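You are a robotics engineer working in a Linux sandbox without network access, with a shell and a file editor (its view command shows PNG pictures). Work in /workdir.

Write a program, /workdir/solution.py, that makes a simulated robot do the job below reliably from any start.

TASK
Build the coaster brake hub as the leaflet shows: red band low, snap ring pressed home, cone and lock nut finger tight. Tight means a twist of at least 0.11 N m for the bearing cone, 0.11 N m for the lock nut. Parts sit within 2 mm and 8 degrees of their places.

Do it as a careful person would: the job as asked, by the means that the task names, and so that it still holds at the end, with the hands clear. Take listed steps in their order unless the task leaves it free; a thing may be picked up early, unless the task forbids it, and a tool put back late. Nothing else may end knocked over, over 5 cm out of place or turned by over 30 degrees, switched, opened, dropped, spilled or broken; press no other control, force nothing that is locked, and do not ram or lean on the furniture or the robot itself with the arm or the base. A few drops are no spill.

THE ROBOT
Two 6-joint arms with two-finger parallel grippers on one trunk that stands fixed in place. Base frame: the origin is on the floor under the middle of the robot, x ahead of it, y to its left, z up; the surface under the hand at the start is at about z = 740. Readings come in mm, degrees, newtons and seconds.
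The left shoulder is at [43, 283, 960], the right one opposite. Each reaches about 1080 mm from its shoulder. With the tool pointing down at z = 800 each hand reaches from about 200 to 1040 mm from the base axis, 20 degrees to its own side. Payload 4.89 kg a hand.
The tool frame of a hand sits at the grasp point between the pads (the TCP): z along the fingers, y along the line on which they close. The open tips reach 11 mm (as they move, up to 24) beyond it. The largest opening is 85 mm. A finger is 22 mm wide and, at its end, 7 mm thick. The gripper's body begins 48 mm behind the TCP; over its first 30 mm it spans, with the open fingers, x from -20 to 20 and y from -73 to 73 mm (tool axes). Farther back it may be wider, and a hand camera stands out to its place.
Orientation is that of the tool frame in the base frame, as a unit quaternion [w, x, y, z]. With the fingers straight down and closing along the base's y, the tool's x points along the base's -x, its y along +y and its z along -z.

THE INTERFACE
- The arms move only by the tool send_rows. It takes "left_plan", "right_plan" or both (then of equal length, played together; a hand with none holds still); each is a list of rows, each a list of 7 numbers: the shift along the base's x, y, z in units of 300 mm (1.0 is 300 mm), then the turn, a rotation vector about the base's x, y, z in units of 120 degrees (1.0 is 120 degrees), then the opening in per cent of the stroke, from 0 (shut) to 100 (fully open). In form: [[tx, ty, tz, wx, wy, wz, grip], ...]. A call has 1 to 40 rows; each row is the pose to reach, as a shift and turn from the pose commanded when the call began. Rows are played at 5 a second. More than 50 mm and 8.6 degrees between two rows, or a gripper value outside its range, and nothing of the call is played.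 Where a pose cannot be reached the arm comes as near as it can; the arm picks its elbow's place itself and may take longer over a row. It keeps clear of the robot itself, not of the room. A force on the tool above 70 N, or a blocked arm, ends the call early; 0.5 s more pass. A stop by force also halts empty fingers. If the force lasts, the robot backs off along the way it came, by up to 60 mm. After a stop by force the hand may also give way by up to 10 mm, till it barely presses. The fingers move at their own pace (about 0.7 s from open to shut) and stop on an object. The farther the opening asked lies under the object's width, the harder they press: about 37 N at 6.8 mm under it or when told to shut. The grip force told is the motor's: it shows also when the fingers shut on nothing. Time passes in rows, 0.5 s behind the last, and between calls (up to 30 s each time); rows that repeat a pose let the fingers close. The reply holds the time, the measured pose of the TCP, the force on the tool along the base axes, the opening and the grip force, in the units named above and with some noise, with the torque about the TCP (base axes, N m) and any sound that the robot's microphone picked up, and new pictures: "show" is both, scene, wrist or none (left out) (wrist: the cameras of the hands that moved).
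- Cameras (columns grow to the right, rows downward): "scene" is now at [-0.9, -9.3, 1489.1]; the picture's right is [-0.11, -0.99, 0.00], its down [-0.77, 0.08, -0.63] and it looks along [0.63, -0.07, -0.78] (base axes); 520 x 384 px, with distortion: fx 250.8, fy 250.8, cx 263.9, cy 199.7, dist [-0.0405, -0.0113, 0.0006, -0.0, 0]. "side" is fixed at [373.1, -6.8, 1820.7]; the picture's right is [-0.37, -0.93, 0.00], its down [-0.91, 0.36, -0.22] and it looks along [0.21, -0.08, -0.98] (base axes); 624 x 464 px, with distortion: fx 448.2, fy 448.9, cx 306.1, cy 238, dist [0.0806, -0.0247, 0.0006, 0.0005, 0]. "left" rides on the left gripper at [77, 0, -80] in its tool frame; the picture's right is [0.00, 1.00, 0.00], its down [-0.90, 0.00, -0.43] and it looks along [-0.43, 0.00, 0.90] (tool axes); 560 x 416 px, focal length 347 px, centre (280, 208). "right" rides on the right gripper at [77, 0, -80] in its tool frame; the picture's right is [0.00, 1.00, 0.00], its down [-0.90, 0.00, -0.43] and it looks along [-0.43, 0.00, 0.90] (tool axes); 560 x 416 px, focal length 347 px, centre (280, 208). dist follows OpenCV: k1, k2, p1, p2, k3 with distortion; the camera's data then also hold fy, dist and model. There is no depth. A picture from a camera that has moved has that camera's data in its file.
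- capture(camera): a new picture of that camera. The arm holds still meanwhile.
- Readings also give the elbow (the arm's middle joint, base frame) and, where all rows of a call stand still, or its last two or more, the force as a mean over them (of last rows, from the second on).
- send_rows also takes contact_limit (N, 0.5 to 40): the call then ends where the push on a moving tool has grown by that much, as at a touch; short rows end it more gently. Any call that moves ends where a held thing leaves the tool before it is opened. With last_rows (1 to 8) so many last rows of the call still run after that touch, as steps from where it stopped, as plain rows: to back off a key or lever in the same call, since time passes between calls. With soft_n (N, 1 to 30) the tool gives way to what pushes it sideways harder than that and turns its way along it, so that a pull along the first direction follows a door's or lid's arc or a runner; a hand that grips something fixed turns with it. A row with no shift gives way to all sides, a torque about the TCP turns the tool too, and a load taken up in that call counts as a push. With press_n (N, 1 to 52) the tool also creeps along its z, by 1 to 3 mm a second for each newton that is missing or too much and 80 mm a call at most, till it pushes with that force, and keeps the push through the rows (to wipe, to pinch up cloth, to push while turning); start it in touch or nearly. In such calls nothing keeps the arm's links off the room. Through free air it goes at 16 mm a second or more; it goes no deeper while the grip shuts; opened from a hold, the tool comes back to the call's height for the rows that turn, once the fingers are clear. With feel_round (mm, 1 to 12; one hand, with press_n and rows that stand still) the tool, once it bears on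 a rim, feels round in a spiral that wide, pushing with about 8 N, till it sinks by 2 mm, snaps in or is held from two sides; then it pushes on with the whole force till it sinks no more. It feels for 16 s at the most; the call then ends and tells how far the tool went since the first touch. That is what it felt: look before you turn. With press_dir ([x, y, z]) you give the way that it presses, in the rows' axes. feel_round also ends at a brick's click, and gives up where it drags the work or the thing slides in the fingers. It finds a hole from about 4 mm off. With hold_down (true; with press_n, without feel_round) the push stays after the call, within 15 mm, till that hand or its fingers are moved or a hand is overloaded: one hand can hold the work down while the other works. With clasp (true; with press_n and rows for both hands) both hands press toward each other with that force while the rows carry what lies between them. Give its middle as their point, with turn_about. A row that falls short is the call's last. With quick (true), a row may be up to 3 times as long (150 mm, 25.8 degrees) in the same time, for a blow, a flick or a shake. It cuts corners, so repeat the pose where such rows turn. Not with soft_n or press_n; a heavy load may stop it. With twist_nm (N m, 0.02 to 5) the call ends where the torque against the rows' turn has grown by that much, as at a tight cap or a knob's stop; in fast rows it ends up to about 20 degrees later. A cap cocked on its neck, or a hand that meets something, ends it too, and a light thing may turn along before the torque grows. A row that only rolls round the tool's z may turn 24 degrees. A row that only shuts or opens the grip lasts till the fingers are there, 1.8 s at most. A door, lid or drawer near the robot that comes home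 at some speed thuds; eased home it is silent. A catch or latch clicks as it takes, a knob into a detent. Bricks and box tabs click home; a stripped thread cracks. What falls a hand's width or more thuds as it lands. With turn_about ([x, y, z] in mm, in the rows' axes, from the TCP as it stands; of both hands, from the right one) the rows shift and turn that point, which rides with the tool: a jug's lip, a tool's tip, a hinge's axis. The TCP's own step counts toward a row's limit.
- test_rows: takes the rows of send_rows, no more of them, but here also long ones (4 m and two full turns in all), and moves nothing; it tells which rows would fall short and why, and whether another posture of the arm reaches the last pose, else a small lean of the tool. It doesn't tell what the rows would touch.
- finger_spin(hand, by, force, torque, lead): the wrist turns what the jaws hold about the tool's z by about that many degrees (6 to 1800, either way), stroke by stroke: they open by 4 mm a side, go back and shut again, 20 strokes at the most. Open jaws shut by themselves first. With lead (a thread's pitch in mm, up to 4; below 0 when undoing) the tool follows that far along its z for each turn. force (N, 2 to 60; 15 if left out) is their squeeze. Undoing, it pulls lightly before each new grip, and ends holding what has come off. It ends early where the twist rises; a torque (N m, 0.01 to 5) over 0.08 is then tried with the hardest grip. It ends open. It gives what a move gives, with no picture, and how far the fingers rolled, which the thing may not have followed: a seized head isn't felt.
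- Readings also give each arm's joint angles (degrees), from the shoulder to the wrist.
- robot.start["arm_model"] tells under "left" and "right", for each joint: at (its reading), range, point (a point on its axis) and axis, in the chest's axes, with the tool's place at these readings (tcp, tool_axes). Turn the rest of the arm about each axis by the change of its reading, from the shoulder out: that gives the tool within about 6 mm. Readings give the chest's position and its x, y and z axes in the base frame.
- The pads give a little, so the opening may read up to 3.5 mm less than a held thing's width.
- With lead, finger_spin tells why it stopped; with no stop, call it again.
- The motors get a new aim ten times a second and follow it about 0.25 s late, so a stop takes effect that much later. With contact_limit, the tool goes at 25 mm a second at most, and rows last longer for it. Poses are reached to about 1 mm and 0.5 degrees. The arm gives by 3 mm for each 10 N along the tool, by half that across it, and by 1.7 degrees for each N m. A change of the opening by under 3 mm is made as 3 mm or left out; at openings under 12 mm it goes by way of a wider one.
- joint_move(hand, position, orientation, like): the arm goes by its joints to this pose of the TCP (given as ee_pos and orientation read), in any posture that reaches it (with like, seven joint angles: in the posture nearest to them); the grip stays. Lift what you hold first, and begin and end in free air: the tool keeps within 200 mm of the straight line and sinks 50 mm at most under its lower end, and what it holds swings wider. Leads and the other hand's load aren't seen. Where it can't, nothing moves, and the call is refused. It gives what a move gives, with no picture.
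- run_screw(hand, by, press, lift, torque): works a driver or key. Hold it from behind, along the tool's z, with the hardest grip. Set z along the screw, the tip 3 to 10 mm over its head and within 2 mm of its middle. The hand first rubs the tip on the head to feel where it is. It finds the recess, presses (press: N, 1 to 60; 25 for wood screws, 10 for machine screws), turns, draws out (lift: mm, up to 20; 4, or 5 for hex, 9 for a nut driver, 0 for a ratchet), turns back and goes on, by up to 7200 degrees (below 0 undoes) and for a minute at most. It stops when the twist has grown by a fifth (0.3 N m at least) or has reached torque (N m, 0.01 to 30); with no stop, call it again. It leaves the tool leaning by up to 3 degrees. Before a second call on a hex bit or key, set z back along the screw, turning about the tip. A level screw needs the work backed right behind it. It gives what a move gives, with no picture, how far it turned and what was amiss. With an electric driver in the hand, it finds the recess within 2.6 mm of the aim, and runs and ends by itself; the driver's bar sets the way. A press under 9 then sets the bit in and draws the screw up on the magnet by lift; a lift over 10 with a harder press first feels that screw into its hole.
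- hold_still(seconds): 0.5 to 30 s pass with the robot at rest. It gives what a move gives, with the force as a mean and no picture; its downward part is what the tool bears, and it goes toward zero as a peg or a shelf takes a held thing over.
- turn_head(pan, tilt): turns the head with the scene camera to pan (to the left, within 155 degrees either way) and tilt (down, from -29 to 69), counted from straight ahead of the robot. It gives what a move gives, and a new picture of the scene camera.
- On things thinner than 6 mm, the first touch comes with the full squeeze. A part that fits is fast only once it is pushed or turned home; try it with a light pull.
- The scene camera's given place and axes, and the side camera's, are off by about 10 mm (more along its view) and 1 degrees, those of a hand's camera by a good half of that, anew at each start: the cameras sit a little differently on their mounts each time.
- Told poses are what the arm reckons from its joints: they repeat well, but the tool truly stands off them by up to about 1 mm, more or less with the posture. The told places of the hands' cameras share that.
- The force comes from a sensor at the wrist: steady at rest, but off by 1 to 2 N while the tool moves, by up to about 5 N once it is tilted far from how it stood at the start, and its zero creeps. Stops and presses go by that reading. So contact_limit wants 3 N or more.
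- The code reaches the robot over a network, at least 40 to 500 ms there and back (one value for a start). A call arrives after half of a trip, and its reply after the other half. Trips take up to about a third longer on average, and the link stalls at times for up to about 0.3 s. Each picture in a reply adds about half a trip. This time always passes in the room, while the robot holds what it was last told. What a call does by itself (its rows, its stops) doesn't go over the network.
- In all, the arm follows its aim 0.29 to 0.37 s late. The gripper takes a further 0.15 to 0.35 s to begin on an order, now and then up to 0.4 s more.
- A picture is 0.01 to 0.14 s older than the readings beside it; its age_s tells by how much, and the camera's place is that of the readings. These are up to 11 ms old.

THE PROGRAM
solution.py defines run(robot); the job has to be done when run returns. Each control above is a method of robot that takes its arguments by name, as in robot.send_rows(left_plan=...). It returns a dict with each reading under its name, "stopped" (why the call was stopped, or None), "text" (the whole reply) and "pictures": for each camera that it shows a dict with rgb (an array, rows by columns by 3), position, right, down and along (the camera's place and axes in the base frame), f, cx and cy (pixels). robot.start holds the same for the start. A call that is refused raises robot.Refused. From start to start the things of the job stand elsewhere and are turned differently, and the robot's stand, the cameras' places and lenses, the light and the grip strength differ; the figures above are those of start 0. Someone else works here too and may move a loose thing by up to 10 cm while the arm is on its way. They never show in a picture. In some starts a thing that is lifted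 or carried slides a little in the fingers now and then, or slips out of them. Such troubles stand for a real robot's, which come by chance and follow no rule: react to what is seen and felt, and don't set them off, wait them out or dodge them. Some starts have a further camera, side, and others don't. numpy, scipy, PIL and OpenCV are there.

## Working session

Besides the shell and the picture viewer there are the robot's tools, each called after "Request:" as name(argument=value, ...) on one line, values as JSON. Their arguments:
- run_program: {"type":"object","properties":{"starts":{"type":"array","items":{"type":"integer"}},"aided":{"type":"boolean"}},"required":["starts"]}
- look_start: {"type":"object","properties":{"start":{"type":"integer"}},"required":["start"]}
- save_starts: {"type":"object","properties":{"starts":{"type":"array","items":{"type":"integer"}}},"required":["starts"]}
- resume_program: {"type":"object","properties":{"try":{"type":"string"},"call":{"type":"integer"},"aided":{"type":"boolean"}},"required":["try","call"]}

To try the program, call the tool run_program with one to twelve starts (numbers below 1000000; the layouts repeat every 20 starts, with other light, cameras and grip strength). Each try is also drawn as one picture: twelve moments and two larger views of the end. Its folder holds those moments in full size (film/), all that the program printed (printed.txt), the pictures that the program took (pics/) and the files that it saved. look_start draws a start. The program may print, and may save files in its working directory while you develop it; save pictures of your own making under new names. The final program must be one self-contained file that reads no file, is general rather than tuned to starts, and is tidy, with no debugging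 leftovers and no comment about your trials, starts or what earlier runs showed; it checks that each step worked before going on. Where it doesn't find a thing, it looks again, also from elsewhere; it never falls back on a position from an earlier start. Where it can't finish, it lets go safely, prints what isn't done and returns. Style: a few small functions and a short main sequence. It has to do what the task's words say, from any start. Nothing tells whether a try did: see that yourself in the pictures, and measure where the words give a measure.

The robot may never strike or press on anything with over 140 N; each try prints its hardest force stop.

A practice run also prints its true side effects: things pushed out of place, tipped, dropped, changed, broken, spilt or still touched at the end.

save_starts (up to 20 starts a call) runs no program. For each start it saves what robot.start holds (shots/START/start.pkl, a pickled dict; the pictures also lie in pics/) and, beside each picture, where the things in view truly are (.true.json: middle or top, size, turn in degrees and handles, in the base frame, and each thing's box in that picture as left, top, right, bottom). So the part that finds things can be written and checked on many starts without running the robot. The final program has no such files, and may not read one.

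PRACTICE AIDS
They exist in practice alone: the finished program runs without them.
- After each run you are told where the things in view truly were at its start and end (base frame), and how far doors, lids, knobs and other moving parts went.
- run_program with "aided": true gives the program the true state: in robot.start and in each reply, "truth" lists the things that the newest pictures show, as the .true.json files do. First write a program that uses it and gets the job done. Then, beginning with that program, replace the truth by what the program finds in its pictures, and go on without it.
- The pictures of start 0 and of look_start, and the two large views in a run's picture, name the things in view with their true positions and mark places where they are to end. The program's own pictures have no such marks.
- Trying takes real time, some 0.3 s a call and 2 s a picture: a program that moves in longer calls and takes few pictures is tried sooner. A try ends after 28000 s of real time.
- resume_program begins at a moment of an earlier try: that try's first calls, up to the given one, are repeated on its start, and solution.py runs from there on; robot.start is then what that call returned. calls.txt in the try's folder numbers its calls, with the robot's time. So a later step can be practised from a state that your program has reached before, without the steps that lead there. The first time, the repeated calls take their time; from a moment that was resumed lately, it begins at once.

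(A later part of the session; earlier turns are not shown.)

```bash
cd /workdir && cat src/a_geometry.py src/b_kit.py
```

```text
"""Builds the coaster brake hub of the leaflet. Lengths are in mm, angles in degrees, poses are 4 x 4 matrices."""
import copy
import functools
import itertools

import cv2
import numpy as np
from scipy.optimize import least_squares
from scipy.spatial.transform import Rotation

TABLE = 740.0
X, Y, Z = np.eye(3)


class Failed(Exception):
    """A step did not work."""


# ---------------------------------------------------------------- geometry

def unit(v):
    return v / (np.linalg.norm(v, axis=-1, keepdims=True) + 1e-12)


def pose(at=(0, 0, 0), axes=np.eye(3)):
    T = np.eye(4)
    T[:3, :3], T[:3, 3] = axes, at
    return T


def turn(rotvec, about=(0, 0, 0)):
    R = Rotation.from_rotvec(np.array(rotvec, float), degrees=True).as_matrix()
    return pose(np.asarray(about) - R @ about, R)


def rotvec(T):
    return Rotation.from_matrix(T[..., :3, :3]).as_rotvec(degrees=True)


def inv(T):
    return pose(-T[:3, :3].T @ T[:3, 3], T[:3, :3].T)


def apply(T, points):
    return np.asarray(points, float) @ T[:3, :3].T + T[:3, 3]


def shifted(T, by):
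    return pose(T[:3, 3] + by, T[:3, :3])


def angle(a, b):
    return np.degrees(np.arccos(np.clip(np.sum(unit(a) * unit(b), -1), -1, 1)))


def swing(a, b):
    """The smallest turn that takes direction a to direction b."""
    axis = np.cross(a, b)
    return turn(unit(axis if axis.any() else np.cross(a, [0.6, 0.8, 0.1])) * angle(a, b))


def heading(v):
    return np.degrees(np.arctan2(v[1], v[0]))


def wrap(degrees, period=360):
    return (degrees + period / 2) % period - period / 2


def polar(radius, degrees):
    a = np.radians(degrees)
    return np.stack([radius * np.cos(a), radius * np.sin(a)], -1)


def circle(radius, at=(0, 0)):
    return polar(radius, np.arange(0, 360, 6.0)) + at


def rectangle(x0, x1, y0, y1):
    return np.array([[x0, y0], [x1, y0], [x1, y1], [x0, y1]], float)


class Layer:
    """An outline (anticlockwise, or a radius) with an optional hole, drawn up from z0 to z1."""

    def __init__(self, z0, z1, outline, hole=None):
        self.z0, self.z1 = z0, z1
        self.loops = [circle(o) if np.isscalar(o) else np.array(o, float) for o in (outline, hole) if o is not None]
        self.loops[1:] = [loop[::-1] for loop in self.loops[1:]]
        self.low, high = self.loops[0].min(0) - 2, self.loops[0].max(0) + 2
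        self.cell = max(0.15, (high - self.low).max() / 500)
        mask = np.zeros(np.ceil((high - self.low) / self.cell).astype(int)[::-1] + 1, np.uint8)
        cv2.fillPoly(mask, [np.int32((loop - self.low) / self.cell * 16) for loop in self.loops], 1, shift=4)
        outside, inside = (cv2.distanceTransform(m, cv2.DIST_L2, cv2.DIST_MASK_PRECISE) for m in (1 - mask, mask))
        self.field = (outside - np.maximum(inside - 1, 0)) * self.cell

    def distance(self, p):
        u, v = (p[..., 0] - self.low[0]) / self.cell, (p[..., 1] - self.low[1]) / self.cell
        i, j = np.clip(u, 0, self.field.shape[1] - 1), np.clip(v, 0, self.field.shape[0] - 1)
        flat = self.field[(j + 0.5).astype(int), (i + 0.5).astype(int)]
        beyond = np.hypot(u - i, v - j) * self.cell
        flat = np.where(beyond > 0, np.hypot(beyond + 2, np.maximum(flat - 2, 0)), flat)
        tall = np.maximum(self.z0 - p[..., 2], p[..., 2] - self.z1)
        return np.hypot(np.maximum(flat, 0), np.maximum(tall, 0)) + np.minimum(np.maximum(flat, tall), 0)


class Shape:
    """A solid made of layers, with sample points along its creases and along painted loops (outline, height)."""

    def __init__(self, *layers, spacing=2.0, painted=()):
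        self.layers, self.spacing = [Layer(*layer) for layer in layers], spacing
        points, tangents = ([self.along(loop, z)[k] for loop, z in painted] for k in (0, 1))
        for layer in self.layers:
            for loop, z in itertools.product(layer.loops, (layer.z0, layer.z1)):
                p, t = self.along(loop, z)
                out = np.cross(t, Z)
                solid = sum(self.distance(p + 0.45 * (a * out + b * Z)) < 0 for a in (-1, 1) for b in (-1, 1))
                points.append(p[solid % 2 == 1])
                tangents.append(t[solid % 2 == 1])
        self.points, self.tangents = np.concatenate(points), np.concatenate(tangents)
        self.low, self.high = self.points.min(0), self.points.max(0)
        self.middle = (self.low + self.high) / 2
        self.radius = np.linalg.norm(self.points - self.middle, axis=1).max()

    def along(self, loop, z):
        closed = np.c_[np.r_[loop, loop[:1]], np.full(len(loop) + 1, z)]
        steps = np.diff(closed, axis=0)
        ends = np.r_[0, np.cumsum(np.linalg.norm(steps, axis=1))]
        count = max(20, int(ends[-1] / self.spacing))
        s = (np.arange(count) + 0.5) * ends[-1] / count
        k, t = np.searchsorted(ends, s) - 1, unit(steps)
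        return closed[k] + t[k] * (s - ends[k])[:, None], t[k]

    def distance(self, p):
        return np.minimum.reduce([layer.distance(p) for layer in self.layers])

    def edges(self, eye):
        """Points and tangents of the creases, and of the walls' outlines as seen from the eye."""
        points, tangents = [self.points], [self.tangents]
        for layer in self.layers:
            count = max(1, int((layer.z1 - layer.z0) / self.spacing))
            heights = layer.z0 + (np.arange(count) + 0.5) * (layer.z1 - layer.z0) / count
            for loop in layer.loops:
                step, to_eye = np.roll(loop, -1, 0) - loop, eye[:2] - loop
                facing = step[:, 1] * to_eye[:, 0] > step[:, 0] * to_eye[:, 1]
                for corner in loop[facing != np.roll(facing, 1)]:
                    points.append(np.c_[np.tile(corner, (count, 1)), heights])
                    tangents.append(np.tile(Z, (count, 1)))
        return np.concatenate(points), np.concatenate(tangents)


class Body:
    """A shape at a pose."""

    def __init__(self, kind, T, shape=None):
        self.kind, self.T, self.shape = kind, T, shape or SHAPES[kind]

    @property
    def middle(self):
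        return apply(self.T, self.shape.middle)

    def distance(self, points):
        return self.shape.distance(apply(inv(self.T), points))

    def hides(self, points, eye):
        """Which of the points this body hides from the eye."""
        start = apply(inv(self.T), points)
        ray = apply(inv(self.T), eye) - start
        length = np.linalg.norm(ray, axis=1)
        ray = ray / length[:, None] + 1e-9
        a, b = (self.shape.low - start) / ray, (self.shape.high - start) / ray
        first, last = np.maximum(np.minimum(a, b).max(1), 0.6), np.minimum(np.maximum(a, b).min(1), length)
        hit = last > first
        if hit.any():
            t = first[hit, None] + (last - first)[hit, None] * np.linspace(0, 1, 32) ** 1.3
            hit[hit] = self.shape.distance(start[hit, None] + ray[hit, None] * t[..., None]).min(1) < -0.25
        return hit

    def paint(self, mask, project, above=-1e9):
        """Fills in the body's silhouette, leaving out the layers that end below the given height of its own."""
        for layer in self.shape.layers:
            if layer.z1 > above:
                faces = [[np.int32(np.clip(project(apply(self.T, np.c_[loop, np.full(len(loop), z)])), -3e3, 3e3) * 16)
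                          for loop in layer.loops] for z in (layer.z0, layer.z1)]
                for face in faces:
                    cv2.fillPoly(mask, face, 1, shift=4)
                for a, b in zip(*faces):
                    for quad in np.stack([a, np.roll(a, 1, 0), np.roll(b, 1, 0), b], 1):
                        cv2.fillConvexPoly(mask, quad, 1, shift=4)
        return mask

# ---------------------------------------------------------------- the kit

def notched(radius, depth, width):
    """A round outline that steps in by depth at three places."""
    half, inner = (np.degrees(np.arcsin(width / 2 / r)) for r in (radius, radius - depth))
    return np.concatenate([np.r_[polar(radius - depth, np.array([a - inner, a + inner])),
                                 polar(radius, np.linspace(a + half, a + 120 - half, 18))] for a in (0, 120, 240)])


def toothed():
    tooth = ((31.0, -1.6), (31.0, 1.6), (26.8, 5.4), (25.5, 10.0), (25.5, 15.7), (26.8, 20.3))
    return np.array([polar(r, a + k) for k in np.arange(14) * 360 / 14 for r, a in tooth])


SHOE_ARC = np.linspace(-75, 75, 26)
ARM_OUTLINE = [(15, -12.7), (88, -7), (94, 0), (88, 7), (15, 12.7)]
SHAPES = {
    "fixture": Shape((0, 6, rectangle(-60, 60, -35, 35)), (6, 30, rectangle(-22, 22, -18, 18)), (30, 34, 22),
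                     (30, 34, ARM_OUTLINE, circle(3, (82.5, 0))), (34, 43.5, 13.5), (43.5, 56, 11), (56, 155.3, 4.75),
                     *[(6, 7.5, circle(5, (x, y))) for x in (-47.5, 47.5) for y in (-23, 23)], spacing=3),
    "ring board": Shape((0, 12, rectangle(-127.5, 127.5, -122.5, 122.5)), spacing=8),
    "parts board": Shape((0, 12, rectangle(-110, 110, -122.5, 122.5)), (12, 22, circle(7.5, (-75, -2.5))),
                         *[(12, 28, circle(4.2, at)) for at in ((-52, 83), (-75, -87.5), (-5, -87.5), (65, -87.5))], spacing=8),
    "leaflet": Shape((-210, 210, [(0, 0), (165, 0), (152, 264)]), spacing=10),
    "large dust cover": Shape((0, 4, 26, 14.3)),
    "large ball ring": Shape((0, 6, 15, 14), (2.4, 3.6, 19.8, 14)),
    "clutch spring": Shape((0, 14, 7.5, 5.9), spacing=1.5),
    "brake shoe": Shape((0, 26, np.r_[polar(16.5, SHOE_ARC), polar(11.5, SHOE_ARC[::-1])]), spacing=1.5),
    "clutch cone": Shape((0, 4, 11, 8.85), (4, 24, 15.3, 8.85)),
    "hub shell": Shape((0, 4, 23.4, 20.5), (4, 9, 23.4, 17), (9, 11.5, 29, 17), (11.5, 58.5, 21.5, 17), (58.5, 61, 29, 17),
                       (61, 66, 23.4, 17), (66, 70, 23.4, 20.5), spacing=3, painted=[(circle(21.5), z) for z in (22, 28)]),
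    "driver": Shape((0, 16, 8.2, 5.5), (16, 20, 10.8, 5.5), (20, 26.7, 13, 5.5), (26.7, 29.5, 20.5, 5.5),
                    (29.5, 37, notched(17.1, 2.4, 6.8), 5.5), (37, 40, notched(17.1, 2.4, 6.8), 12.2)),
    "small dust cover": Shape((0, 3, 24, 17.7)),
    "hub sprocket": Shape((0, 3, toothed(), notched(17.6, 2.6, 5))),
    "snap ring": Shape((0, 3.5, 21, 17.5)),
    "small ball ring": Shape((0, 5, 7.8, 7), (2, 3, 11.5, 7), spacing=1.5),
    "bearing cone": Shape((0, 11, 12, 5.15), spacing=1.5),
    "lock nut": Shape((0, 8, polar(10.97, np.arange(0, 360, 60.0)), 5.15), spacing=1.5),
}


# The lines along which the pads may bear on a part: the width there, the line's x, and its lowest and highest z.
GRIPS = {
    "large dust cover": [(52, 0, 0, 4)],
    "large ball ring": [(40, 0, 2, 6)],
    "clutch spring": [(16, 0, 0, 14)],
    "brake shoe": [(32, 4.3, 0, 26), (31, 6.3, 0, 26)],
    "clutch cone": [(31, 0, 5, 24)],
    "hub shell": [(47, 0, 61, 70), (43, 0, 15, 55)],
    "driver": [(34, 0, 30, 39)],
    "small dust cover": [(48, 0, 0, 3)],
    "hub sprocket": [(61, 0, 0, 3)],
    "snap ring": [(42, 0, 0, 3.5)],
    "small ball ring": [(23, 0, 1.5, 5)],
    "bearing cone": [(24, 0, 0, 11)],
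    "lock nut": [(19, 0, 0, 8)],
}
SPINS = {"brake shoe": [0], "hub sprocket": np.arange(14) * 360 / 14, "lock nut": np.arange(0, 360, 60)}

ONE_WAY = ("clutch cone", "hub shell", "driver")
LEANING = 15
LYING = {"clutch spring": [90], "brake shoe": [90], "clutch cone": [90, 180], "hub shell": [90, 180], "driver": [65, 180],
         "bearing cone": [90], "lock nut": [90]}
GROUND = ("ring board", "parts board", "fixture")
METALS = {"brake shoe": "copper", "clutch spring": "brass", "driver": "brass", "snap ring": "brass"}
# Per material: middles and spreads of log(red / green), log(blue / green) and log(green), all against the table's paint.
COLOURS = {
    "table": [((0, 0, 0), (0.035, 0.03, 0.35)), ((-0.04, -0.02, -0.7), (0.05, 0.05, 0.35)), ((0.13, -0.02, 0.1), (0.1, 0.03, 0.25))],
    "wood": [((0.29, -0.1, 0.3), (0.035, 0.035, 0.3)), ((0.33, -0.18, -0.25), (0.04, 0.06, 0.3))],
    "steel": [((0.16, 0.19, -0.2), (0.05, 0.07, 0.8)), ((0.06, 0.1, -1.7), (0.12, 0.14, 0.45)), ((0.65, 0.08, -0.4), (0.25, 0.08, 0.5))],
    "brass": [((0.35, -0.58, -0.1), (0.07, 0.22, 0.6))],
    "copper": [((0.6, -0.37, -0.5), (0.11, 0.17, 0.55))],
}
# The parts that have a seat on a board, and where that is in the board's frame.
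SEATS = {
    "ring board": [("hub sprocket", (87.5, 12.5, 24)), ("large dust cover", (87.5, -82.5, 22)), ("small dust cover", (-87.5, 7.5, 22)),
                   ("large ball ring", (-2.5, -82.5, 22)), ("large ball ring", (2.5, 87.5, 22)), ("small ball ring", (-2.5, 7.5, 22)),
                   ("snap ring", (-87.5, -82.5, 22))],
    "parts board": [("lock nut", (65, -87.5, 18))],
}
```

```bash
cd /workdir && cat src/c_arm.py src/d_vision.py
```

```text
# ---------------------------------------------------------------- the arms

DOWN = pose(axes=np.diag([-1.0, 1.0, -1.0]))
CAMERA = pose((77, 0, -80), np.array([[0, 1, 0], [-0.9025, 0, -0.4307], [-0.4307, 0, 0.9025]]).T)


def hand_pose(at, yaw, pitch=0.0):
    """The fingers point down; a positive pitch lifts them toward the yaw's direction, the camera trailing."""
    return pose(at) @ turn(yaw * Z) @ turn(-pitch * Y) @ DOWN


def tip_reach(width):
    """How far the finger tips lie beyond the TCP."""
    return np.sqrt(57.15 ** 2 - (width / 2 - 5) ** 2) - 32.6


@functools.lru_cache(200)
def hand_balls(width):
    """Balls (x, y, z, radius) that fill the hand, in the tool frame."""
    def fill(a, b, half, radius):
        line = np.linspace(a, b, int(np.hypot(*np.subtract(a, b)) / max(radius, 3)) + 2)
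        return [(x, y, z, radius) for x in np.linspace(-half, half, int(2 * half / max(radius, 4.5)) + 1) for y, z in line]

    y, tip = width / 2, tip_reach(width)
    knuckle = (56 + 0.12 * width, -60 - 0.24 * width)
    finger = np.array(fill((y + 3.5, tip - 3.5), (y + 3.5, tip - 34), 7.5, 3.5) + fill((y + 0.5, tip - 0.5), (y + 6.5, tip - 0.5), 10, 0.5)
                      + fill((y + 9, tip - 10), (y + 9, tip - 36), 5, 4) + fill((y + 7.5, tip - 43), (y + 25, tip - 49), 9, 7)
                      + fill((y + 11, tip - 56), (13, -78), 13, 7) + fill((y + 25, tip - 50), knuckle, 11, 8)
                      + fill(knuckle, (30, -88), 9, 10))
    palm = fill((-20, -58), (20, -58), 11, 10) + fill((-30, -80), (30, -80), 0, 20)
    wrist = [(0, 0, z, 40) for z in range(-128, -280, -25)] + [(x, y, -105, 12) for x, y in polar(26, np.arange(0, 360, 30))]
    camera = [(83, y, -97, 18) for y in (-4, 4)] + [(x, 0, -139 + x / 2, 8) for x in (45, 55, 65)]
    return np.r_[finger, finger * [1, -1, 1, 1], palm, wrist, camera]


def clearance(points, radii, bodies, limit):
    """Per row of balls, their least gap to the table and the bodies, up to the limit."""
    bottom = points[..., 2] - radii
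    gap = np.minimum(bottom.min(1) - TABLE, limit)
    for body in bodies:
        middle = body.middle
        row, ball = np.nonzero(bottom - middle[2] - abs(body.T[2, :3]) @ (body.shape.high - body.shape.middle) < gap[:, None])
        near = np.linalg.norm(points[row, ball] - middle, axis=1) - body.shape.radius - radii[ball] < gap[row]
        if near.any():
            np.minimum.at(gap, row[near], body.distance(points[row[near], ball[near]]) - radii[ball[near]])
    return gap


class Arm:
    def __init__(self, robot, side):
        self.robot, self.side, self.sign = robot, side, 1 if side == "left" else -1
        self.mount, self.bias, self.table_tint = np.zeros(6), np.zeros(3), None
        self.read(robot.start)
        self.aim, self.opening, self.astray, self.held = self.T, 85.0, False, None

    def read(self, reply):
        w, x, y, z = reply[self.side + "_orientation"]
        self.T = pose(self.bias + reply[self.side + "_ee_pos"], Rotation.from_quat([x, y, z, w]).as_matrix())
        self.force = np.array(reply.get(self.side + "_mean force", reply[self.side + "_contact_force"]))
        self.width = reply[self.side + "_width"]
        self.reply = reply
        return reply

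    def posture(self, T):
        """For a stack of tool poses: the room left to the joints' limits, the last joint's angle, and balls along the links."""
        def dot(a, b):
            return np.sum(a * b, -1)

        base, tool = np.array([60, 420 * self.sign, 960]), T[:, :3, 2]
        wrist = T[:, :3, 3] - 242 * tool - base
        bearing = np.arctan2(wrist[:, 1], wrist[:, 0]) + self.sign * np.arcsin(134 / np.maximum(np.hypot(*wrist.T[:2]), 134))
        out = np.c_[np.cos(bearing), np.sin(bearing), 0 * bearing]
        across = np.cross(Z, out)
        link = unit(np.cross(tool, across))
        joint = wrist - 100 * link
        x, z = dot(joint, out), joint[:, 2]
        bend = np.arccos(np.clip((x * x + z * z - 425 ** 2 - 392 ** 2) / (2 * 425 * 392), -1, 1))
        shoulder = np.arctan2(x, z) - np.arctan2(392 * np.sin(bend), 425 + 392 * np.cos(bend))
        nod = np.degrees(shoulder + bend + np.arctan2(link[:, 2], dot(link, out)))
        roll = np.degrees(np.arctan2(dot(np.cross(link, T[:, :3, 0]), tool), -dot(T[:, :3, 0], link)))
        room = np.minimum.reduce([np.degrees(bend) - 14, 155 - np.degrees(bend), 215 - nod, nod + 20,
                                  68 - abs(angle(tool, across) - 90), 168 - abs(roll)])
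        elbow = 425 * (np.sin(shoulder)[:, None] * out + np.cos(shoulder)[:, None] * Z)
        inward = -self.sign * across
        forearm_end = joint - 127 * inward
        lines = ((elbow + 7 * inward, forearm_end, 9), (forearm_end - 20 * inward, joint, 4), (joint - 20 * link, wrist, 4))
        return room, roll, base + np.concatenate([np.linspace(a, b, n, axis=1) for a, b, n in lines], 1)

    def room(self, poses, bodies, width=None, held=None, limit=20.0):
        """The clearance of arm, hand and held part at each tool pose; far below zero where the arm cannot take it."""
        T, hand = np.array(poses).reshape(-1, 4, 4), hand_balls(self.opening if width is None else width)
        if held is not None:
            hand = np.r_[hand, np.pad(apply(held.T, held.shape.points[::3]), ((0, 0), (0, 1)))]
        joints, _, links = self.posture(T)
        camera = T[:, :3, :3] @ [83, 0, -97] + T[:, :3, 3]
        fine = (joints > 0) & (np.linalg.norm(links[:, :13] - camera[:, None], axis=-1).min(1) > 90)
        points = np.concatenate([hand[:, :3] @ T[fine, :3, :3].transpose(0, 2, 1) + T[fine, None, :3, 3], links[fine]], 1)
        gaps = np.full(len(T), -99.0)
        gaps[fine] = clearance(points, np.r_[hand[:, 3], np.full(links.shape[1], 50.0)], bodies, limit)
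        return gaps

    def between(self, A, B, step=45.0, turn_step=8.0):
        """Poses from A (left out) to B, rolling the way that the last joint allows."""
        lean = [swing(-Z, T[:3, 2]) for T in (A, B)]
        yaw = [heading(-(inv(s) @ T)[:3, 0]) for s, T in zip(lean, (A, B))]
        roll = self.posture(np.array([A, B]))[1]
        spin = roll[1] - roll[0] + wrap(yaw[1] - yaw[0] - roll[1] + roll[0])
        lean = [rotvec(s) for s in lean]
        count = int(max(np.linalg.norm(B[:3, 3] - A[:3, 3]) / step, 1.15 * np.hypot(spin, np.linalg.norm(lean[1] - lean[0])) / turn_step)) + 1
        return [pose(A[:3, 3] * (1 - s) + B[:3, 3] * s) @ turn(lean[0] * (1 - s) + lean[1] * s) @ hand_pose((0, 0, 0), yaw[0] + s * spin)
                for s in np.arange(1, count + 1) / count]

    def play(self, poses, **options):
        """Sends the poses as rows. Returns why the arm stopped early, or None."""
        for first in range(0, len(poses), 40):
            part = poses[first:first + 40]
            rows = [[*((T[:3, 3] - self.aim[:3, 3]) / 300).tolist(), *(rotvec(T @ inv(self.aim)) / 120).tolist(), self.opening / 0.85]
                    for T in part]
            reply = self.read(self.robot.send_rows(**{self.side + "_plan": rows}, **options))
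            self.aim = part[-1]
            if reply["stopped"] or "press_n" in options:
                self.aim, self.astray = self.T, True
            if reply["stopped"]:
                return reply["stopped"]
        return None

    def line(self, goal, step=45.0, rest=1, **options):
        return self.play(self.between(self.aim, goal, step) + [goal] * rest, **options)

    def go(self, goal, step=45.0):
        """A straight move through free air, corrected until the arm is there."""
        for _ in range(3):
            self.check(self.line(goal, step, rest=2))
            if self.arrived():
                return
        raise Failed("the %s arm does not reach its goal" % self.side)

    def check(self, stopped):
        if stopped:
            raise Failed("the %s arm was stopped: %s" % (self.side, stopped))

    def arrived(self):
        """After a free move: brings the reckoned aim in line with the readings."""
        shift, spin = self.T[:3, 3] - self.aim[:3, 3], rotvec(self.T @ inv(self.aim))
        there = np.linalg.norm(shift) < (0.7 if self.astray else 1.6) and np.linalg.norm(spin) < (0.25 if self.astray else 0.5)
        if not there:
            self.aim = self.T
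        self.astray = False
        return there

    def clear(self, A, B, bodies, need):
        """Whether the straight way from A to B keeps the gap that need asks for at each of its poses."""
        path = np.array(self.between(A, B, 12, 6))
        smooth = np.abs(np.diff(self.posture(path)[1])).max(initial=0) < 40
        return smooth and (self.room(path, bodies, held=self.held) >= need(path[:, :3, 3])).all()

    def route(self, goal, bodies):
        """Waypoints of a clear way to the goal, or None."""
        def ways_out(T, gap):
            """Per height: waypoints from T straight up, or first back along the tool, then maybe toward open ground."""
            inward = (np.array([520, 170 * self.sign, 0]) - T[:3, 3]) * [1, 1, 0]
            for back, pull in ((0, 0), (50, 0), (0, 0.3), (50, 0.6)):
                first = shifted(T, -back * T[:3, 2])
                way = [T, first, shifted(first, pull * inward + max(height - first[2, 3], 0) * Z)]
                if all(self.clear(A, B, bodies, lambda at: gap) for A, B in zip(way, way[1:])):
                    yield [T] + [B for A, B in zip(way, way[1:]) if np.linalg.norm(A - B) > 1]

        def need(at):
            return np.minimum.reduce([np.minimum(gap + 0.15 * np.linalg.norm(at - T[:3, 3], axis=1), 14) for T, gap in ends])

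        ends = [(T, min(0.75 * gap - 0.7, 12)) for T, gap in zip((self.aim, goal), self.room([self.aim, goal], bodies, held=self.held))]
        if ends[1][1] < -0.7:
            return None
        for height in (0, 830, 880, 930, 980, 1040, 1100):
            for out, back in itertools.product(*(itertools.islice(ways_out(*end), 2 + 2 * (height > 950)) for end in ends)):
                if self.clear(out[-1], back[-1], bodies, need):
                    return out[1:] + back[::-1]
        return None

    def travel(self, goal, bodies):
        stops = self.route(goal, bodies)
        if stops is None:
            raise Failed("the %s arm finds no clear way" % self.side)
        self.check(self.play([T for A, B in zip([self.aim] + stops, stops) for T in self.between(A, B) + [B]] + [goal]))
        if not self.arrived():
            self.go(goal)

    def settle(self, goal):
        """Brings the tool closer over the goal than a plain move does."""
        for near_enough in (0.35, 0.45, 0.5, 0.55, 0.6, 0.7, 0.8):
            miss = (self.T - goal)[:3, 3] * [1, 1, 0]
            if np.linalg.norm(miss) < near_enough:
                break
            self.check(self.line(shifted(self.aim, -0.6 * miss)))
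        note('   settle', near_enough, (self.T - goal)[:3, 3])  #dev

    def sink(self, height, step=4.0, push=8):
        """Goes straight down to the height, or till it touches. Returns how far above that height it is."""
        stopped = self.line(shifted(self.aim, (height - self.T[2, 3]) * Z), step, contact_limit=push)
        if stopped and "left the tool" in stopped:
            self.check(stopped)
        note('   sink', (stopped or '')[30:60], '%.1f' % (self.T[2, 3] - height), self.force)  #dev
        return self.T[2, 3] - height

    def wiggle(self, centre):
        """Slides the held part about on the rim that it bears on, until it sinks in. Returns whether it has."""
        rim = self.T[2, 3]
        for radius, way in [(0.9, a) for a in range(0, 360, 60)] + [(1.8, a) for a in range(0, 360, 36)]:
            self.check(self.line(pose((*(centre[:2, 3] + polar(radius, way)), rim - 1.8), centre[:3, :3]), rest=2))
            note('     wiggle', radius, way, (self.T - centre)[:2, 3], '%.1f' % (self.T[2, 3] - rim), self.force)  #dev
            if self.T[2, 3] < rim - 0.9:
                return True
        return False

    def rise(self, by, step=12.0):
        """Goes straight up with empty fingers."""
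        goal = shifted(self.aim, by * Z)
        if self.line(goal, step):
            self.go(goal, step)

    def grip(self, opening):
        self.opening = float(np.clip(opening, 0, 85))
        self.play([self.aim] * 3)

    def holds(self):
        """Whether the fingers still bear on the part that they took."""
        return self.held is not None and self.width > self.opening + 3

    def photo(self):
        return View(self.robot.capture(camera=self.side)["pictures"][self.side], self)


# ---------------------------------------------------------------- pictures

FINGER = Shape((-37.5, 0, rectangle(-11.5, 11.5, -0.3, 7.5)), (-44, -6, rectangle(-9, 9, 6, 13.5)), (-80, -37, rectangle(-17, 17, 0, 36)))

# The bright flanks of the open fingers, drawn in the tool's y and z.
FLANKS = Shape(spacing=1, painted=[(rectangle(y, y + 5.2, -26.4, 7.8), 10.9) for y in (44.2, -49.4)])


class View:
    """A hand camera's picture, placed by the arm's present estimate of the camera's mount."""

    def __init__(self, picture, arm):
        self.rgb, self.arm, self.focal = np.ascontiguousarray(picture["rgb"]), arm, picture["f"]
        self.centre = np.array([picture["cx"], picture["cy"]]) - 0.5
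        self.smooth = cv2.GaussianBlur(np.float32(self.rgb), (0, 0), 0.7)
        axes = Rotation.from_matrix(np.array([picture["right"], picture["down"], picture["along"]]).T).as_matrix()
        self.told = pose(arm.bias + picture["position"], axes)
        self.tool = self.told @ inv(CAMERA)
        self.fingers = [Body("finger", self.tool @ turn(a * Z) @ pose((0, arm.width / 2, tip_reach(arm.width))), FINGER) for a in (0, 180)]
        self.place(arm.mount)

    def place(self, mount):
        self.T = self.told @ pose(mount[:3]) @ turn(mount[3:])
        self.eye = self.T[:3, 3]

    def project(self, points):
        p = (points - self.eye) @ self.T[:3, :3]
        return p[..., :2] / np.maximum(p[..., 2:], 1) * self.focal + self.centre

    def rays(self, pixels):
        flat = (pixels - self.centre) / self.focal
        return unit(flat @ self.T[:3, :2].T + self.T[:3, 2])

    def inside(self, pixels, margin=2):
        return ((pixels > margin) & (pixels < np.array(self.rgb.shape[1::-1]) - 1 - margin)).all(-1)

    def tints(self):
        red, green, blue = np.moveaxis(np.log(self.smooth + 4), -1, 0)
        return np.stack([red - green, blue - green, green], -1)

    def materials(self):
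        """Per material, how likely each pixel shows it."""
        tints = self.tints() - self.arm.table_tint
        odds = {name: sum((1 + np.sum(((tints - np.float32(mid)) / np.float32(spread)) ** 2, -1) / 6) ** -4.5 / np.float32(np.prod(spread))
                          for mid, spread in modes) for name, modes in COLOURS.items()}
        total = sum(odds.values())
        return {name: value / total for name, value in odds.items()}

    def open_to_view(self, bodies):
        """1 for the pixels that show neither the fingers nor one of the bodies; flat tops count as ground."""
        mask = np.zeros(self.rgb.shape[:2], np.uint8)
        for body in (*self.fingers, *bodies):
            depth = (body.middle - self.eye) @ self.T[:3, 2]
            if depth > 20 and self.inside(self.project(body.middle), -1.5 * self.focal * body.shape.radius / depth):
                body.paint(mask, self.project, 12 if body.kind in GROUND else -1e9)
        return np.float32(1 - cv2.dilate(mask, np.ones((3, 3))))


def ray_gaps(a, b, pixels_a, pixels_b):
    """By how many pixels matched rays of two views miss each other, and how far off they meet."""
    u, v, base = a.rays(pixels_a), b.rays(pixels_b), b.eye - a.eye
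    normal = np.cross(u, v)
    size = np.linalg.norm(normal, axis=1) + 1e-9
    depths = np.array([np.sum(np.cross(base, w) * normal, 1) / size ** 2 for w in (v, u)])
    return normal @ base / size * a.focal / np.hypot(*depths), depths


def match_features(views):
    sift, matcher, found = cv2.SIFT_create(1500, contrastThreshold=0.006, enable_precise_upscale=True), cv2.BFMatcher(), []
    for view in views:
        mask = np.full(view.rgb.shape[:2], 255, np.uint8)
        mask[245:, :185] = mask[245:, 375:] = 0
        keys, codes = sift.detectAndCompute(cv2.cvtColor(view.rgb, cv2.COLOR_RGB2GRAY), mask)
        found.append((view, np.array([key.pt for key in keys]), codes))
    pairs = []
    for (a, at_a, codes_a), (b, at_b, codes_b) in itertools.combinations([f for f in found if len(f[1]) > 2], 2):
        good = [(m.queryIdx, m.trainIdx) for m, n in matcher.knnMatch(codes_a, codes_b, k=2) if m.distance < 0.72 * n.distance]
        if len(good) > 8:
            u, v = at_a[[i for i, _ in good]], at_b[[j for _, j in good]]
            gaps, depths = ray_gaps(a, b, u, v)
            height = a.eye[2] + a.rays(u)[:, 2] * depths[0]
            keep = np.flatnonzero((abs(gaps) < 30) & (depths.min(0) > 90) & (depths.max(0) < 900) & (height > TABLE - 60))
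            keep = keep[np.argsort(u[keep, 0])][::len(keep) // 120 + 1]
            if len(keep) > 6:
                pairs.append((a, b, u[keep], v[keep]))
    return pairs


def table_tint(views):
    """The commonest greenish tint in the pictures."""
    tints = np.concatenate([view.tints()[:240:4, ::4].reshape(-1, 3) for view in views])
    tints = tints[(tints[:, :2] < -0.02).all(1)]
    middle = np.median(tints, 0)
    for reach in (0.1, 0.06, 0.04):
        middle = np.median(tints[np.linalg.norm((tints - middle)[:, :2], axis=1) < reach], 0)
    return middle


def calibrate(arm, views):
    """Finds how the camera truly sits on the hand, from what its pictures have in common and from the open fingers in them."""
    def misses(mount):
        for view in views:
            view.place(mount)
        return np.concatenate([ray_gaps(*pair)[0] for pair in pairs])

    def anchored(spin):
        return np.r_[apply(inv(CAMERA) @ frame, FLANKS.middle) - apply(turn(spin), seen), spin]

    pairs, still, frame = match_features(views), copy.copy(views[0]), pose(axes=np.array([Y, Z, X]).T)
    if len(pairs) < 6:
        raise Failed("the %s camera sees too little to be calibrated" % arm.side)
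    for scale in (4, 1.2, 0.4):
        arm.mount = least_squares(misses, arm.mount, loss="cauchy", f_scale=scale, x_scale=[1, 1, 1, 0.15, 0.15, 0.15]).x
    still.smooth, still.fingers = np.mean([view.smooth for view in views], 0), []
    for _ in range(2):
        still.place(arm.mount)
        flanks = [Body("flanks", still.tool @ pose(at) @ frame, FLANKS) for at in (0 * X, X * 2, -X * 2, Z * 2, -Z * 2)]
        best = max(flanks, key=lambda body: fit(body, [still], freedom([4, 4, 4], [0, 0, 0])))
        seen = apply(inv(still.T), best.middle)
        arm.mount = anchored(least_squares(lambda spin: misses(anchored(spin)), arm.mount[3:], loss="cauchy", f_scale=0.4).x)
    arm.table_tint = table_tint(views)
    return np.median(abs(misses(arm.mount)))


def sample(image, pixels):
    flat = np.float32(pixels).reshape(-1, pixels.shape[-2], 2)
    return cv2.remap(image, flat, None, cv2.INTER_LINEAR, borderMode=cv2.BORDER_REPLICATE).reshape(pixels.shape[:-1] + image.shape[2:])


def seen_edges(body, view, others=()):
    """The points and tangents, in the body's own frame, of the edges that the view shows."""
    points, tangents = body.shape.edges(apply(inv(body.T), view.eye))
    world = apply(body.T, points)
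    keep = view.inside(view.project(world), 4) & (world[:, 2] > TABLE - 3)
    for cover in (body, *view.fingers, *others):
        keep[keep] = ~cover.hides(world[keep], view.eye)
    return points[keep], tangents[keep]


def edge_offsets(view, points, tangents, reach):
    """For edge points: the picture's normal, how far along it a contrast lies (pixels), and how strong that is."""
    at = view.project(points)
    along = unit(view.project(points + 0.2 * tangents) - at)
    normal = along[:, ::-1] * [1, -1]
    steps = np.arange(-reach - 1, reach + 1.01, 0.5)
    line = at[:, None] + steps[:, None] * normal[:, None]
    colours = sum(sample(view.smooth, line + k * along[:, None]) for k in (-1.2, 0, 1.2)) / 3
    slope = np.linalg.norm(colours[:, 2:] - colours[:, :-2], axis=-1) / (colours.mean((1, 2))[:, None] + 30)
    left, mid, right = slope[:, :-2], slope[:, 1:-1], slope[:, 2:]
    merit = np.sqrt(mid) * ((mid >= left) & (mid > right)) * np.exp(-0.5 * (steps[2:-2] / reach) ** 2)
    best = np.arange(len(at)), merit.argmax(1)
    fine = 0.25 * (left[best] - right[best]) / np.minimum(left[best] - 2 * mid[best] + right[best], -1e-6)
    return normal, steps[2:-2][best[1]] + np.clip(fine, -0.5, 0.5), np.clip((mid[best] * (merit[best] > 0) - 0.04) / 0.12, 0, 1)


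def freedom(shift, spin, axes=np.eye(3)):
    """The motions that a fit may make: the spread of shifts along, and of turns about, the axes."""
    moves = np.zeros((6, 6))
    moves[:3, :3], moves[3:, 3:] = axes * shift, axes * spin
    return moves


def fit(body, views, moves, others=(), reaches=(8, 5, 3, 2, 1.5)):
    """Moves the body until its edges lie on those in the pictures. Returns the share of them that do."""
    start, pivot, x, share = body.T, body.middle, np.zeros(6), 0.0
    for reach in reaches:
        edges = [(view, *seen_edges(body, view, others)) for view in views]
        edges = [edge for edge in edges if len(edge[1])]
        if not edges:
            return 0.0
        for _ in range(3):
            rows = []
            for view, points, tangents in edges:
                points = apply(body.T, points)
                normal, offset, strength = edge_offsets(view, points, tangents @ body.T[:3, :3].T, reach)
                local = (points - view.eye) @ view.T[:3, :3]
                pull = np.c_[normal, -np.sum(normal * local[:, :2], 1) / local[:, 2]] @ view.T[:3, :3].T * (view.focal / local[:, 2:])
                rows.append(np.c_[pull, np.radians(np.cross(points - body.middle, pull)), offset, strength])
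            rows = np.concatenate(rows)
            J, offset, strength, step = rows[:, :6] @ moves, rows[:, 6], rows[:, 7], np.zeros(6)
            for _ in range(4):
                weight = 0.5 * strength / (1 + ((offset - J @ step) / (0.35 * reach)) ** 2) ** 2 * 1.5 / reach
                step = np.linalg.solve(J.T * weight @ J + np.eye(6), J.T @ (weight * offset) - x)
            x = x + step
            body.T = pose((moves @ x)[:3]) @ turn((moves @ x)[3:], pivot) @ start
            share = np.mean(strength * np.exp(-0.5 * ((offset - J @ step) / 0.8) ** 2))
    return share
```

```bash
cd /workdir && cat src/e_find.py src/f_plan.py
```

```text
# ---------------------------------------------------------------- finding things

CELL = 3.0
GRID = np.stack(np.meshgrid(np.arange(240, 1080, CELL), np.arange(-660, 660, CELL), [TABLE]), -1)[:, :, 0]


def ground(points, bodies):
    """The points, moved to the height of the table, board or base plate under them."""
    height = np.full(points.shape[:-1], TABLE)
    for body in bodies:
        if body.kind in GROUND:
            top = body.shape.layers[0]
            height[top.distance(apply(inv(body.T), points) * [1, 1, 0] + Z) < 0] = TABLE + top.z1
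    return np.concatenate([points[..., :2], height[..., None]], -1)


def mosaic(views, material, points, known=()):
    """How much the views agree that they show the material at the points."""
    total, count = 0, 0.3
    for view in views:
        pixels, free = view.project(points), view.open_to_view(known)
        weight = view.inside(pixels) * (np.linalg.norm(points - view.eye, axis=-1) < 580)
        total, count = total + weight * sample(view.materials[material] * free, pixels), count + weight * sample(free, pixels)
    return np.float32(total / count)


def contrast_kernel(mask, band):
    """Weights that take the mean inside the mask, less the mean of a band around it."""
    rim = cv2.dilate(mask, cv2.getStructuringElement(cv2.MORPH_ELLIPSE, (2 * band + 1,) * 2)) - mask
    return np.float32(mask / max(mask.sum(), 1) - rim / max(rim.sum(), 1))


def match_flat(layers, yaws):
    """The best poses on the table for flat outlines, each given with a mosaic that it should stand out in."""
    found = []
    for yaw in yaws:
        score = 0
        for image, outlines, band in layers:
            half = int(max(abs(outline).max() for outline in outlines) * 1.42 / CELL) + band + 1
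            mask = np.zeros((2 * half + 1,) * 2, np.uint8)
            for outline in outlines:
                cv2.fillPoly(mask, [np.int32((outline @ turn(yaw * Z)[:2, :2].T / CELL + half) * 16)], 1, shift=4)
            score = score + cv2.filter2D(image, -1, contrast_kernel(mask, band), borderType=cv2.BORDER_CONSTANT)
        found.append((score.max(), pose(GRID.reshape(-1, 3)[score.argmax()]) @ turn(yaw * Z)))
    return max(found, key=lambda item: item[0])


def find_table(views):
    """Per cell of the grid, how far inside the table top it lies."""
    green = cv2.morphologyEx(np.uint8(mosaic(views, "table", GRID) > 0.6), cv2.MORPH_OPEN, np.ones((7, 7)))
    if not green.any():
        raise Failed("the table is not to be seen")
    top = cv2.fillConvexPoly(np.zeros_like(green), cv2.convexHull(cv2.findNonZero(green)), 1)
    return cv2.distanceTransform(np.pad(top, 1), cv2.DIST_L2, 3)[1:-1, 1:-1] * CELL


def find_furniture(views, table):
    """The two boards, the fixture and the leaflet."""
    flat, yaws, found = freedom([3, 3, 0], [0, 0, 3]), range(0, 360, 4), []
    wood, steel = mosaic(views, "wood", GRID + 12 * Z), mosaic(views, "steel", GRID + 25 * Z)
    for kind, seats in SEATS.items():
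        outlines = [SHAPES[part].layers[-1].loops[0] + at[:2] for part, at in seats if part not in METALS]
        board = Body(kind, match_flat([(wood, SHAPES[kind].layers[0].loops, 4), (steel / 2, outlines, 2)], yaws)[1])
        fit(board, views, flat)
        wood[board.distance(GRID + 6 * Z) < 0] = 0
        found.append(board)
    steel = mosaic(views, "steel", GRID + 33 * Z) * (ground(GRID, found)[..., 2] == TABLE) * (table > 0)
    found.append(Body("fixture", match_flat([(steel, [circle(20), np.array(ARM_OUTLINE)], 3)], yaws)[1]))
    fit(found[-1], views, flat)
    paper = mosaic(views, "steel", GRID + 3 * Z, found) * (GRID[..., 0] > found[-1].T[0, 3] + 50)
    front = match_flat([(paper, [rectangle(0, 60, -210, 210)], 5), (-paper, [rectangle(-20, 0, -210, 210)], 1)], range(-40, 41, 2))[1]
    found.append(Body("leaflet", front @ turn(90 * X)))
    return found


@functools.lru_cache(None)
def rests(kind, tilt):
    """The poses in which a part may rest at that tilt, its middle over the origin."""
    shape, found = SHAPES[kind], []
    spins = {"brake shoe": range(0, 360, 45 if tilt else 15), "lock nut": (0, 20, 40), "hub sprocket": (0, 9, 17)}.get(kind, [0])
    yaws = range(0, 180 if tilt == 90 and kind not in ONE_WAY else 360, 45 if tilt == LEANING else 20) if tilt % 180 else [0]
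    for yaw, spin in itertools.product(yaws, spins):
        T = turn(yaw * Z) @ turn(tilt * Y) @ turn(spin * Z)
        found.append(shifted(T, -apply(T, shape.middle) * [1, 1, 0] - apply(T, shape.points)[:, 2].min() * Z))
    return found


class Patch:
    """The part of a view around a point, at about a millimetre to the pixel, as evidence for a material."""

    def __init__(self, view, centre, radius, material, known):
        self.view, self.size = view, 2 * int(radius) + 1
        self.scale = (centre - view.eye) @ view.T[:3, 2] / view.focal
        self.corner = view.project(centre) - int(radius) / self.scale
        free, warp = view.open_to_view(known), np.c_[np.eye(2), -self.corner] * self.scale
        self.free, self.evidence = (cv2.warpAffine(cv2.GaussianBlur(image, (0, 0), 0.3 / self.scale), warp, (self.size,) * 2)
                                    for image in (free, free * view.materials[material]))

    def project(self, points):
        return (self.view.project(points) - self.corner) * self.scale

    def rate(self, body, shifts):
        """For shifts of the body: how well its silhouette stands out, and how much of it can be seen."""
        mask = body.paint(np.zeros((self.size,) * 2, np.uint8), self.project)
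        left, top, width, height = cv2.boundingRect(mask)
        mask = np.pad(mask[top:top + height, left:left + width], 4)
        at = self.project(body.middle + shifts) - self.project(body.middle) + [left - 4, top - 4]
        return [sample(cv2.filter2D(image, -1, kernel, anchor=(0, 0), borderType=cv2.BORDER_CONSTANT), at)
                for image, kernel in ((self.evidence, contrast_kernel(mask, 4)), (self.free, np.float32(mask / max(mask.sum(), 1))))]


def patches(views, kind, centre, reach, known):
    """Patches of the nearest views that show the place."""
    views = [view for view in views if view.inside(view.project(centre), 5) and 60 < (centre - view.eye) @ view.T[:3, 2] < 520]
    views = sorted(views, key=lambda view: np.linalg.norm(centre - view.eye))[:7]
    return [Patch(view, centre, 1.3 * (SHAPES[kind].radius + reach) + 8, METALS.get(kind, "steel"), known) for view in views]


def standing_out(body, near, shifts=np.zeros((1, 3))):
    contrast, seen = np.sum([patch.rate(body, shifts) for patch in near], 0)
    return contrast / np.maximum(seen, 0.4 + 0.2 * len(near))


def missing(body, views, known):
    """Whether the views show the body's place well, and the body not in it."""
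    near = patches(views, body.kind, body.middle, 3, known)
    shifts = np.array([(x, y, 0) for x in range(-3, 4) for y in range(-3, 4)])
    seen = sum(patch.rate(body, shifts)[1][24] for patch in near)
    body.last = (seen, standing_out(body, near, shifts).max() if near else 0)  #dev
    return seen > 0.7 and standing_out(body, near, shifts).max() < 0.2


def band_share(shell, views):
    """How much of the place where the shell should have its band is red."""
    band, reds = apply(shell.T, np.c_[circle(21.6), np.full(60, 25)]), [0]
    for view in views:
        seen = band[~shell.hides(band, view.eye)]
        if len(seen):
            tint = sample(view.tints() - view.arm.table_tint, view.project(seen))
            reds.extend((tint[:, 0] > 0.4) & (tint[:, 1] > -0.15))
    return np.mean(reds)


def fit_resting(body, views, known, propped):
    """Fits a part that rests flat or, if propped, leans on something."""
    moves = freedom([3, 3, 3 * propped], [6 * propped, 6 * propped, 8])
    if body.kind == "brake shoe" and abs(body.T[2, 2]) < 0.5:
        moves[2, 2], moves[3:, 3] = 2, 15 * body.T[:3, 2]
    return fit(body, views, moves, known, (5, 3, 2, 1.5))


def recognise(kind, views, centre, known, reach=10, guess=None):
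    """The part near a place, in the pose that suits the views best, and how well it does (about 1.4 if it is there)."""
    near = patches(views, kind, centre, reach, known)
    if not near:
        return None, 0
    views, steps = [patch.view for patch in near], np.arange(-reach, reach + 0.1)
    base, places = ground(centre, known), ground(centre + np.array([(x, y, 0) for x in steps for y in steps]), known)
    guesses = []
    for tilt in (0, LEANING, *LYING.get(kind, ())):
        scores = [(standing_out(Body(kind, shifted(T, base)), near, places - base), T) for T in rests(kind, tilt)]
        for score, T in sorted(scores, key=lambda item: -item[0].max())[:3]:
            guesses.append((score.max(), tilt == LEANING, shifted(T, places[score.argmax()])))
    least, found = max(score for score, _, _ in guesses) - 0.2, []
    if guess is not None:
        guesses += [(1, True, guess), (1, False, guess)]
    for score, propped, T in guesses:
        if score > least:
            body = Body(kind, T)
            merit = fit_resting(body, views, known, propped) + standing_out(body, near)[0]
            merit += 0.3 * band_share(body, views) if kind == "hub shell" else 0
            tilt = angle(body.T[:3, 2], Z)
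            found.append((body, merit - 0.06 * propped - 0.3 * (propped and tilt < 3) + 0.04 * (tilt < 1)))
    found.sort(key=lambda item: -item[1]); found[0][0].alts = found  #dev
    return max(found, key=lambda item: item[1])


def fit_spin(body, views, known, spins):
    """Turns the body about its axis by the one of the spins that suits the views best."""
    trials = [Body(body.kind, body.T @ turn(spin * Z)) for spin in spins]
    shares = [fit(trial, views, freedom([0.5, 0.5, 0.5], [0, 0, 4], body.T[:3, :3]), known, (3, 2, 1.5)) for trial in trials]
    note('   spins', np.array(shares), np.array([heading(t.T[:3, 0]) for t in trials]).round())  #dev
    body.T = trials[np.argmax(shares)].T


def search(kind, views, known, table):
    """Looks for a part all over the table."""
    shape = SHAPES[kind]
    points, size = ground(GRID, known) + min(shape.middle[2], 15) * Z, min(shape.radius, 25) / CELL
    image = mosaic(views, METALS.get(kind, "steel"), points, known) * (table > 6)
    peaks = cv2.GaussianBlur(image, (0, 0), 0.5 * size) - cv2.GaussianBlur(image, (0, 0), 1.3 * size)
    found, top = [(None, 0)], max(peaks.max(), 0.1)
    while peaks.max() > 0.4 * top and len(found) < 6 and found[-1][1] < 1.2:
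        centre = points.reshape(-1, 3)[peaks.argmax()]
        peaks[np.linalg.norm(points - centre, axis=-1) < shape.radius + 15] = 0
        found.append(recognise(kind, views, centre, known, 8 + int(0.25 * shape.radius)))
    return max(found, key=lambda item: item[1])


# ---------------------------------------------------------------- grasps

PITCHES = np.array([14, 28, 42, 52, 64, 77, 90, 135])


class Grasp:
    """A tool pose in a part's frame, the jaws closing along the part's y."""

    def __init__(self, T, width, pitch, side, merit):
        self.T, self.width, self.pitch, self.side, self.merit = T, width, pitch, side, merit


@functools.lru_cache(None)
def grasps(kind):
    """The grasps in which only the pads meet the part, the firmest first."""
    found = []
    for (width, x, low, high), pitch, side in itertools.product(GRIPS[kind], np.r_[0, PITCHES, -PITCHES], (0, 4, -4, 7.5, -7.5)):
        tip, hand = tip_reach(width), hand_balls(width + 3)
        for z, yaw in itertools.product({high - 1.5, (low + high) / 2 if high - low > 7 else high - 1.5}, (0, 180) if x else (0,)):
            firmest = 0
            for depth in (1.5, 2.5, 3.5, 5, 7, 10, 14):
                T = hand_pose((x, 0, z), yaw, pitch) @ pose((side, 0, depth - tip))
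                line = apply(inv(T), np.linspace((x, 0, low), (x, 0, high), 40))
                margin = np.minimum(11 - abs(line[:, 0]), tip - line[:, 2])
                covered = np.mean(margin > 0.8) * (high - low)
                firm = min(covered / min(high - low, 12), 1) + min(margin.max(), 4.5) / 4.5
                if covered > 1.9 and firm > firmest + 0.03 and (SHAPES[kind].distance(apply(T, hand[:, :3])) - hand[:, 3]).min() > 0.7:
                    found.append(Grasp(T, width, pitch, side, firm - abs(pitch) / 45 - 0.3 * (pitch > 0) - 0.005 * depth))
                    firmest = firm
    return sorted(found, key=lambda grasp: -grasp.merit)


def rate(arm, poses, bodies, width, enough):
    """Up to 2 for tool poses with enough room, also on the way up, and an easy posture; far below zero for impossible ones."""
    skew = abs(poses[:, 2, 1])
    room = np.where((skew < min(skew.min() + 0.03, 0.3)) & (poses[:, 2, 2] < -0.15), float(enough), 0)
    for height in (0, 15, 45):
        fine = room > 0.3
        if not fine.any():
            return np.full(len(poses), -99.0)
        room[fine] = np.minimum(room[fine], arm.room(pose(height * Z) @ poses[fine], bodies, width, limit=enough))
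    joints, roll, _ = arm.posture(poses)
    ease = np.minimum(joints, 30) / 60 + 0.5 - abs(roll) / 500 - np.maximum(-arm.sign * poses[:, 1, 3], 0) / 800
    return np.where(room > 0.3, room / enough + ease - 8 * skew, -99)


class Way:
    """How an arm is to carry a part: the grasp, the part's pose in the tool frame, and its poses at the start and the goal."""

    def __init__(self, arm, grasp, held, start, goal):
        self.arm, self.grasp, self.held, self.start, self.goal = arm, grasp, held, start, goal


def plan(arms, part, goals, bodies, allowed=lambda grasp: True):
    """The best way to carry the part to one of the goals, or None."""
    spins = np.array([turn(a * Z) for a in SPINS.get(part.kind, np.arange(0, 360, 15))])
    starts = [part.T]
    if part.kind not in ONE_WAY and part.T[2, 2] < 0.5:
        starts.append(part.T @ turn(180 * X, part.shape.middle))
    if len(spins) == 24 and part.T[2, 2] < 0.999:
        starts = [T @ turn(heading(T[2, :2]) * Z) for T in starts]
    best, top = None, -50
    for grasp in filter(allowed, grasps(part.kind)):
        if grasp.merit + 4 < top + 0.15:
            break
        for arm, start in itertools.product(arms, starts):
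            at_start = grasp.merit + rate(arm, start @ spins @ grasp.T, bodies, grasp.width + 9, 4)
            for k in np.argsort(-at_start)[:2]:
                if at_start[k] + 2 > top:
                    merit = at_start[k] + rate(arm, np.array(goals) @ spins[k] @ grasp.T, bodies, grasp.width + 2, 1.5)
                    if merit.max() > top:
                        top, best = merit.max(), Way(arm, grasp, inv(spins[k] @ grasp.T), start, goals[merit.argmax()])
    return best
```

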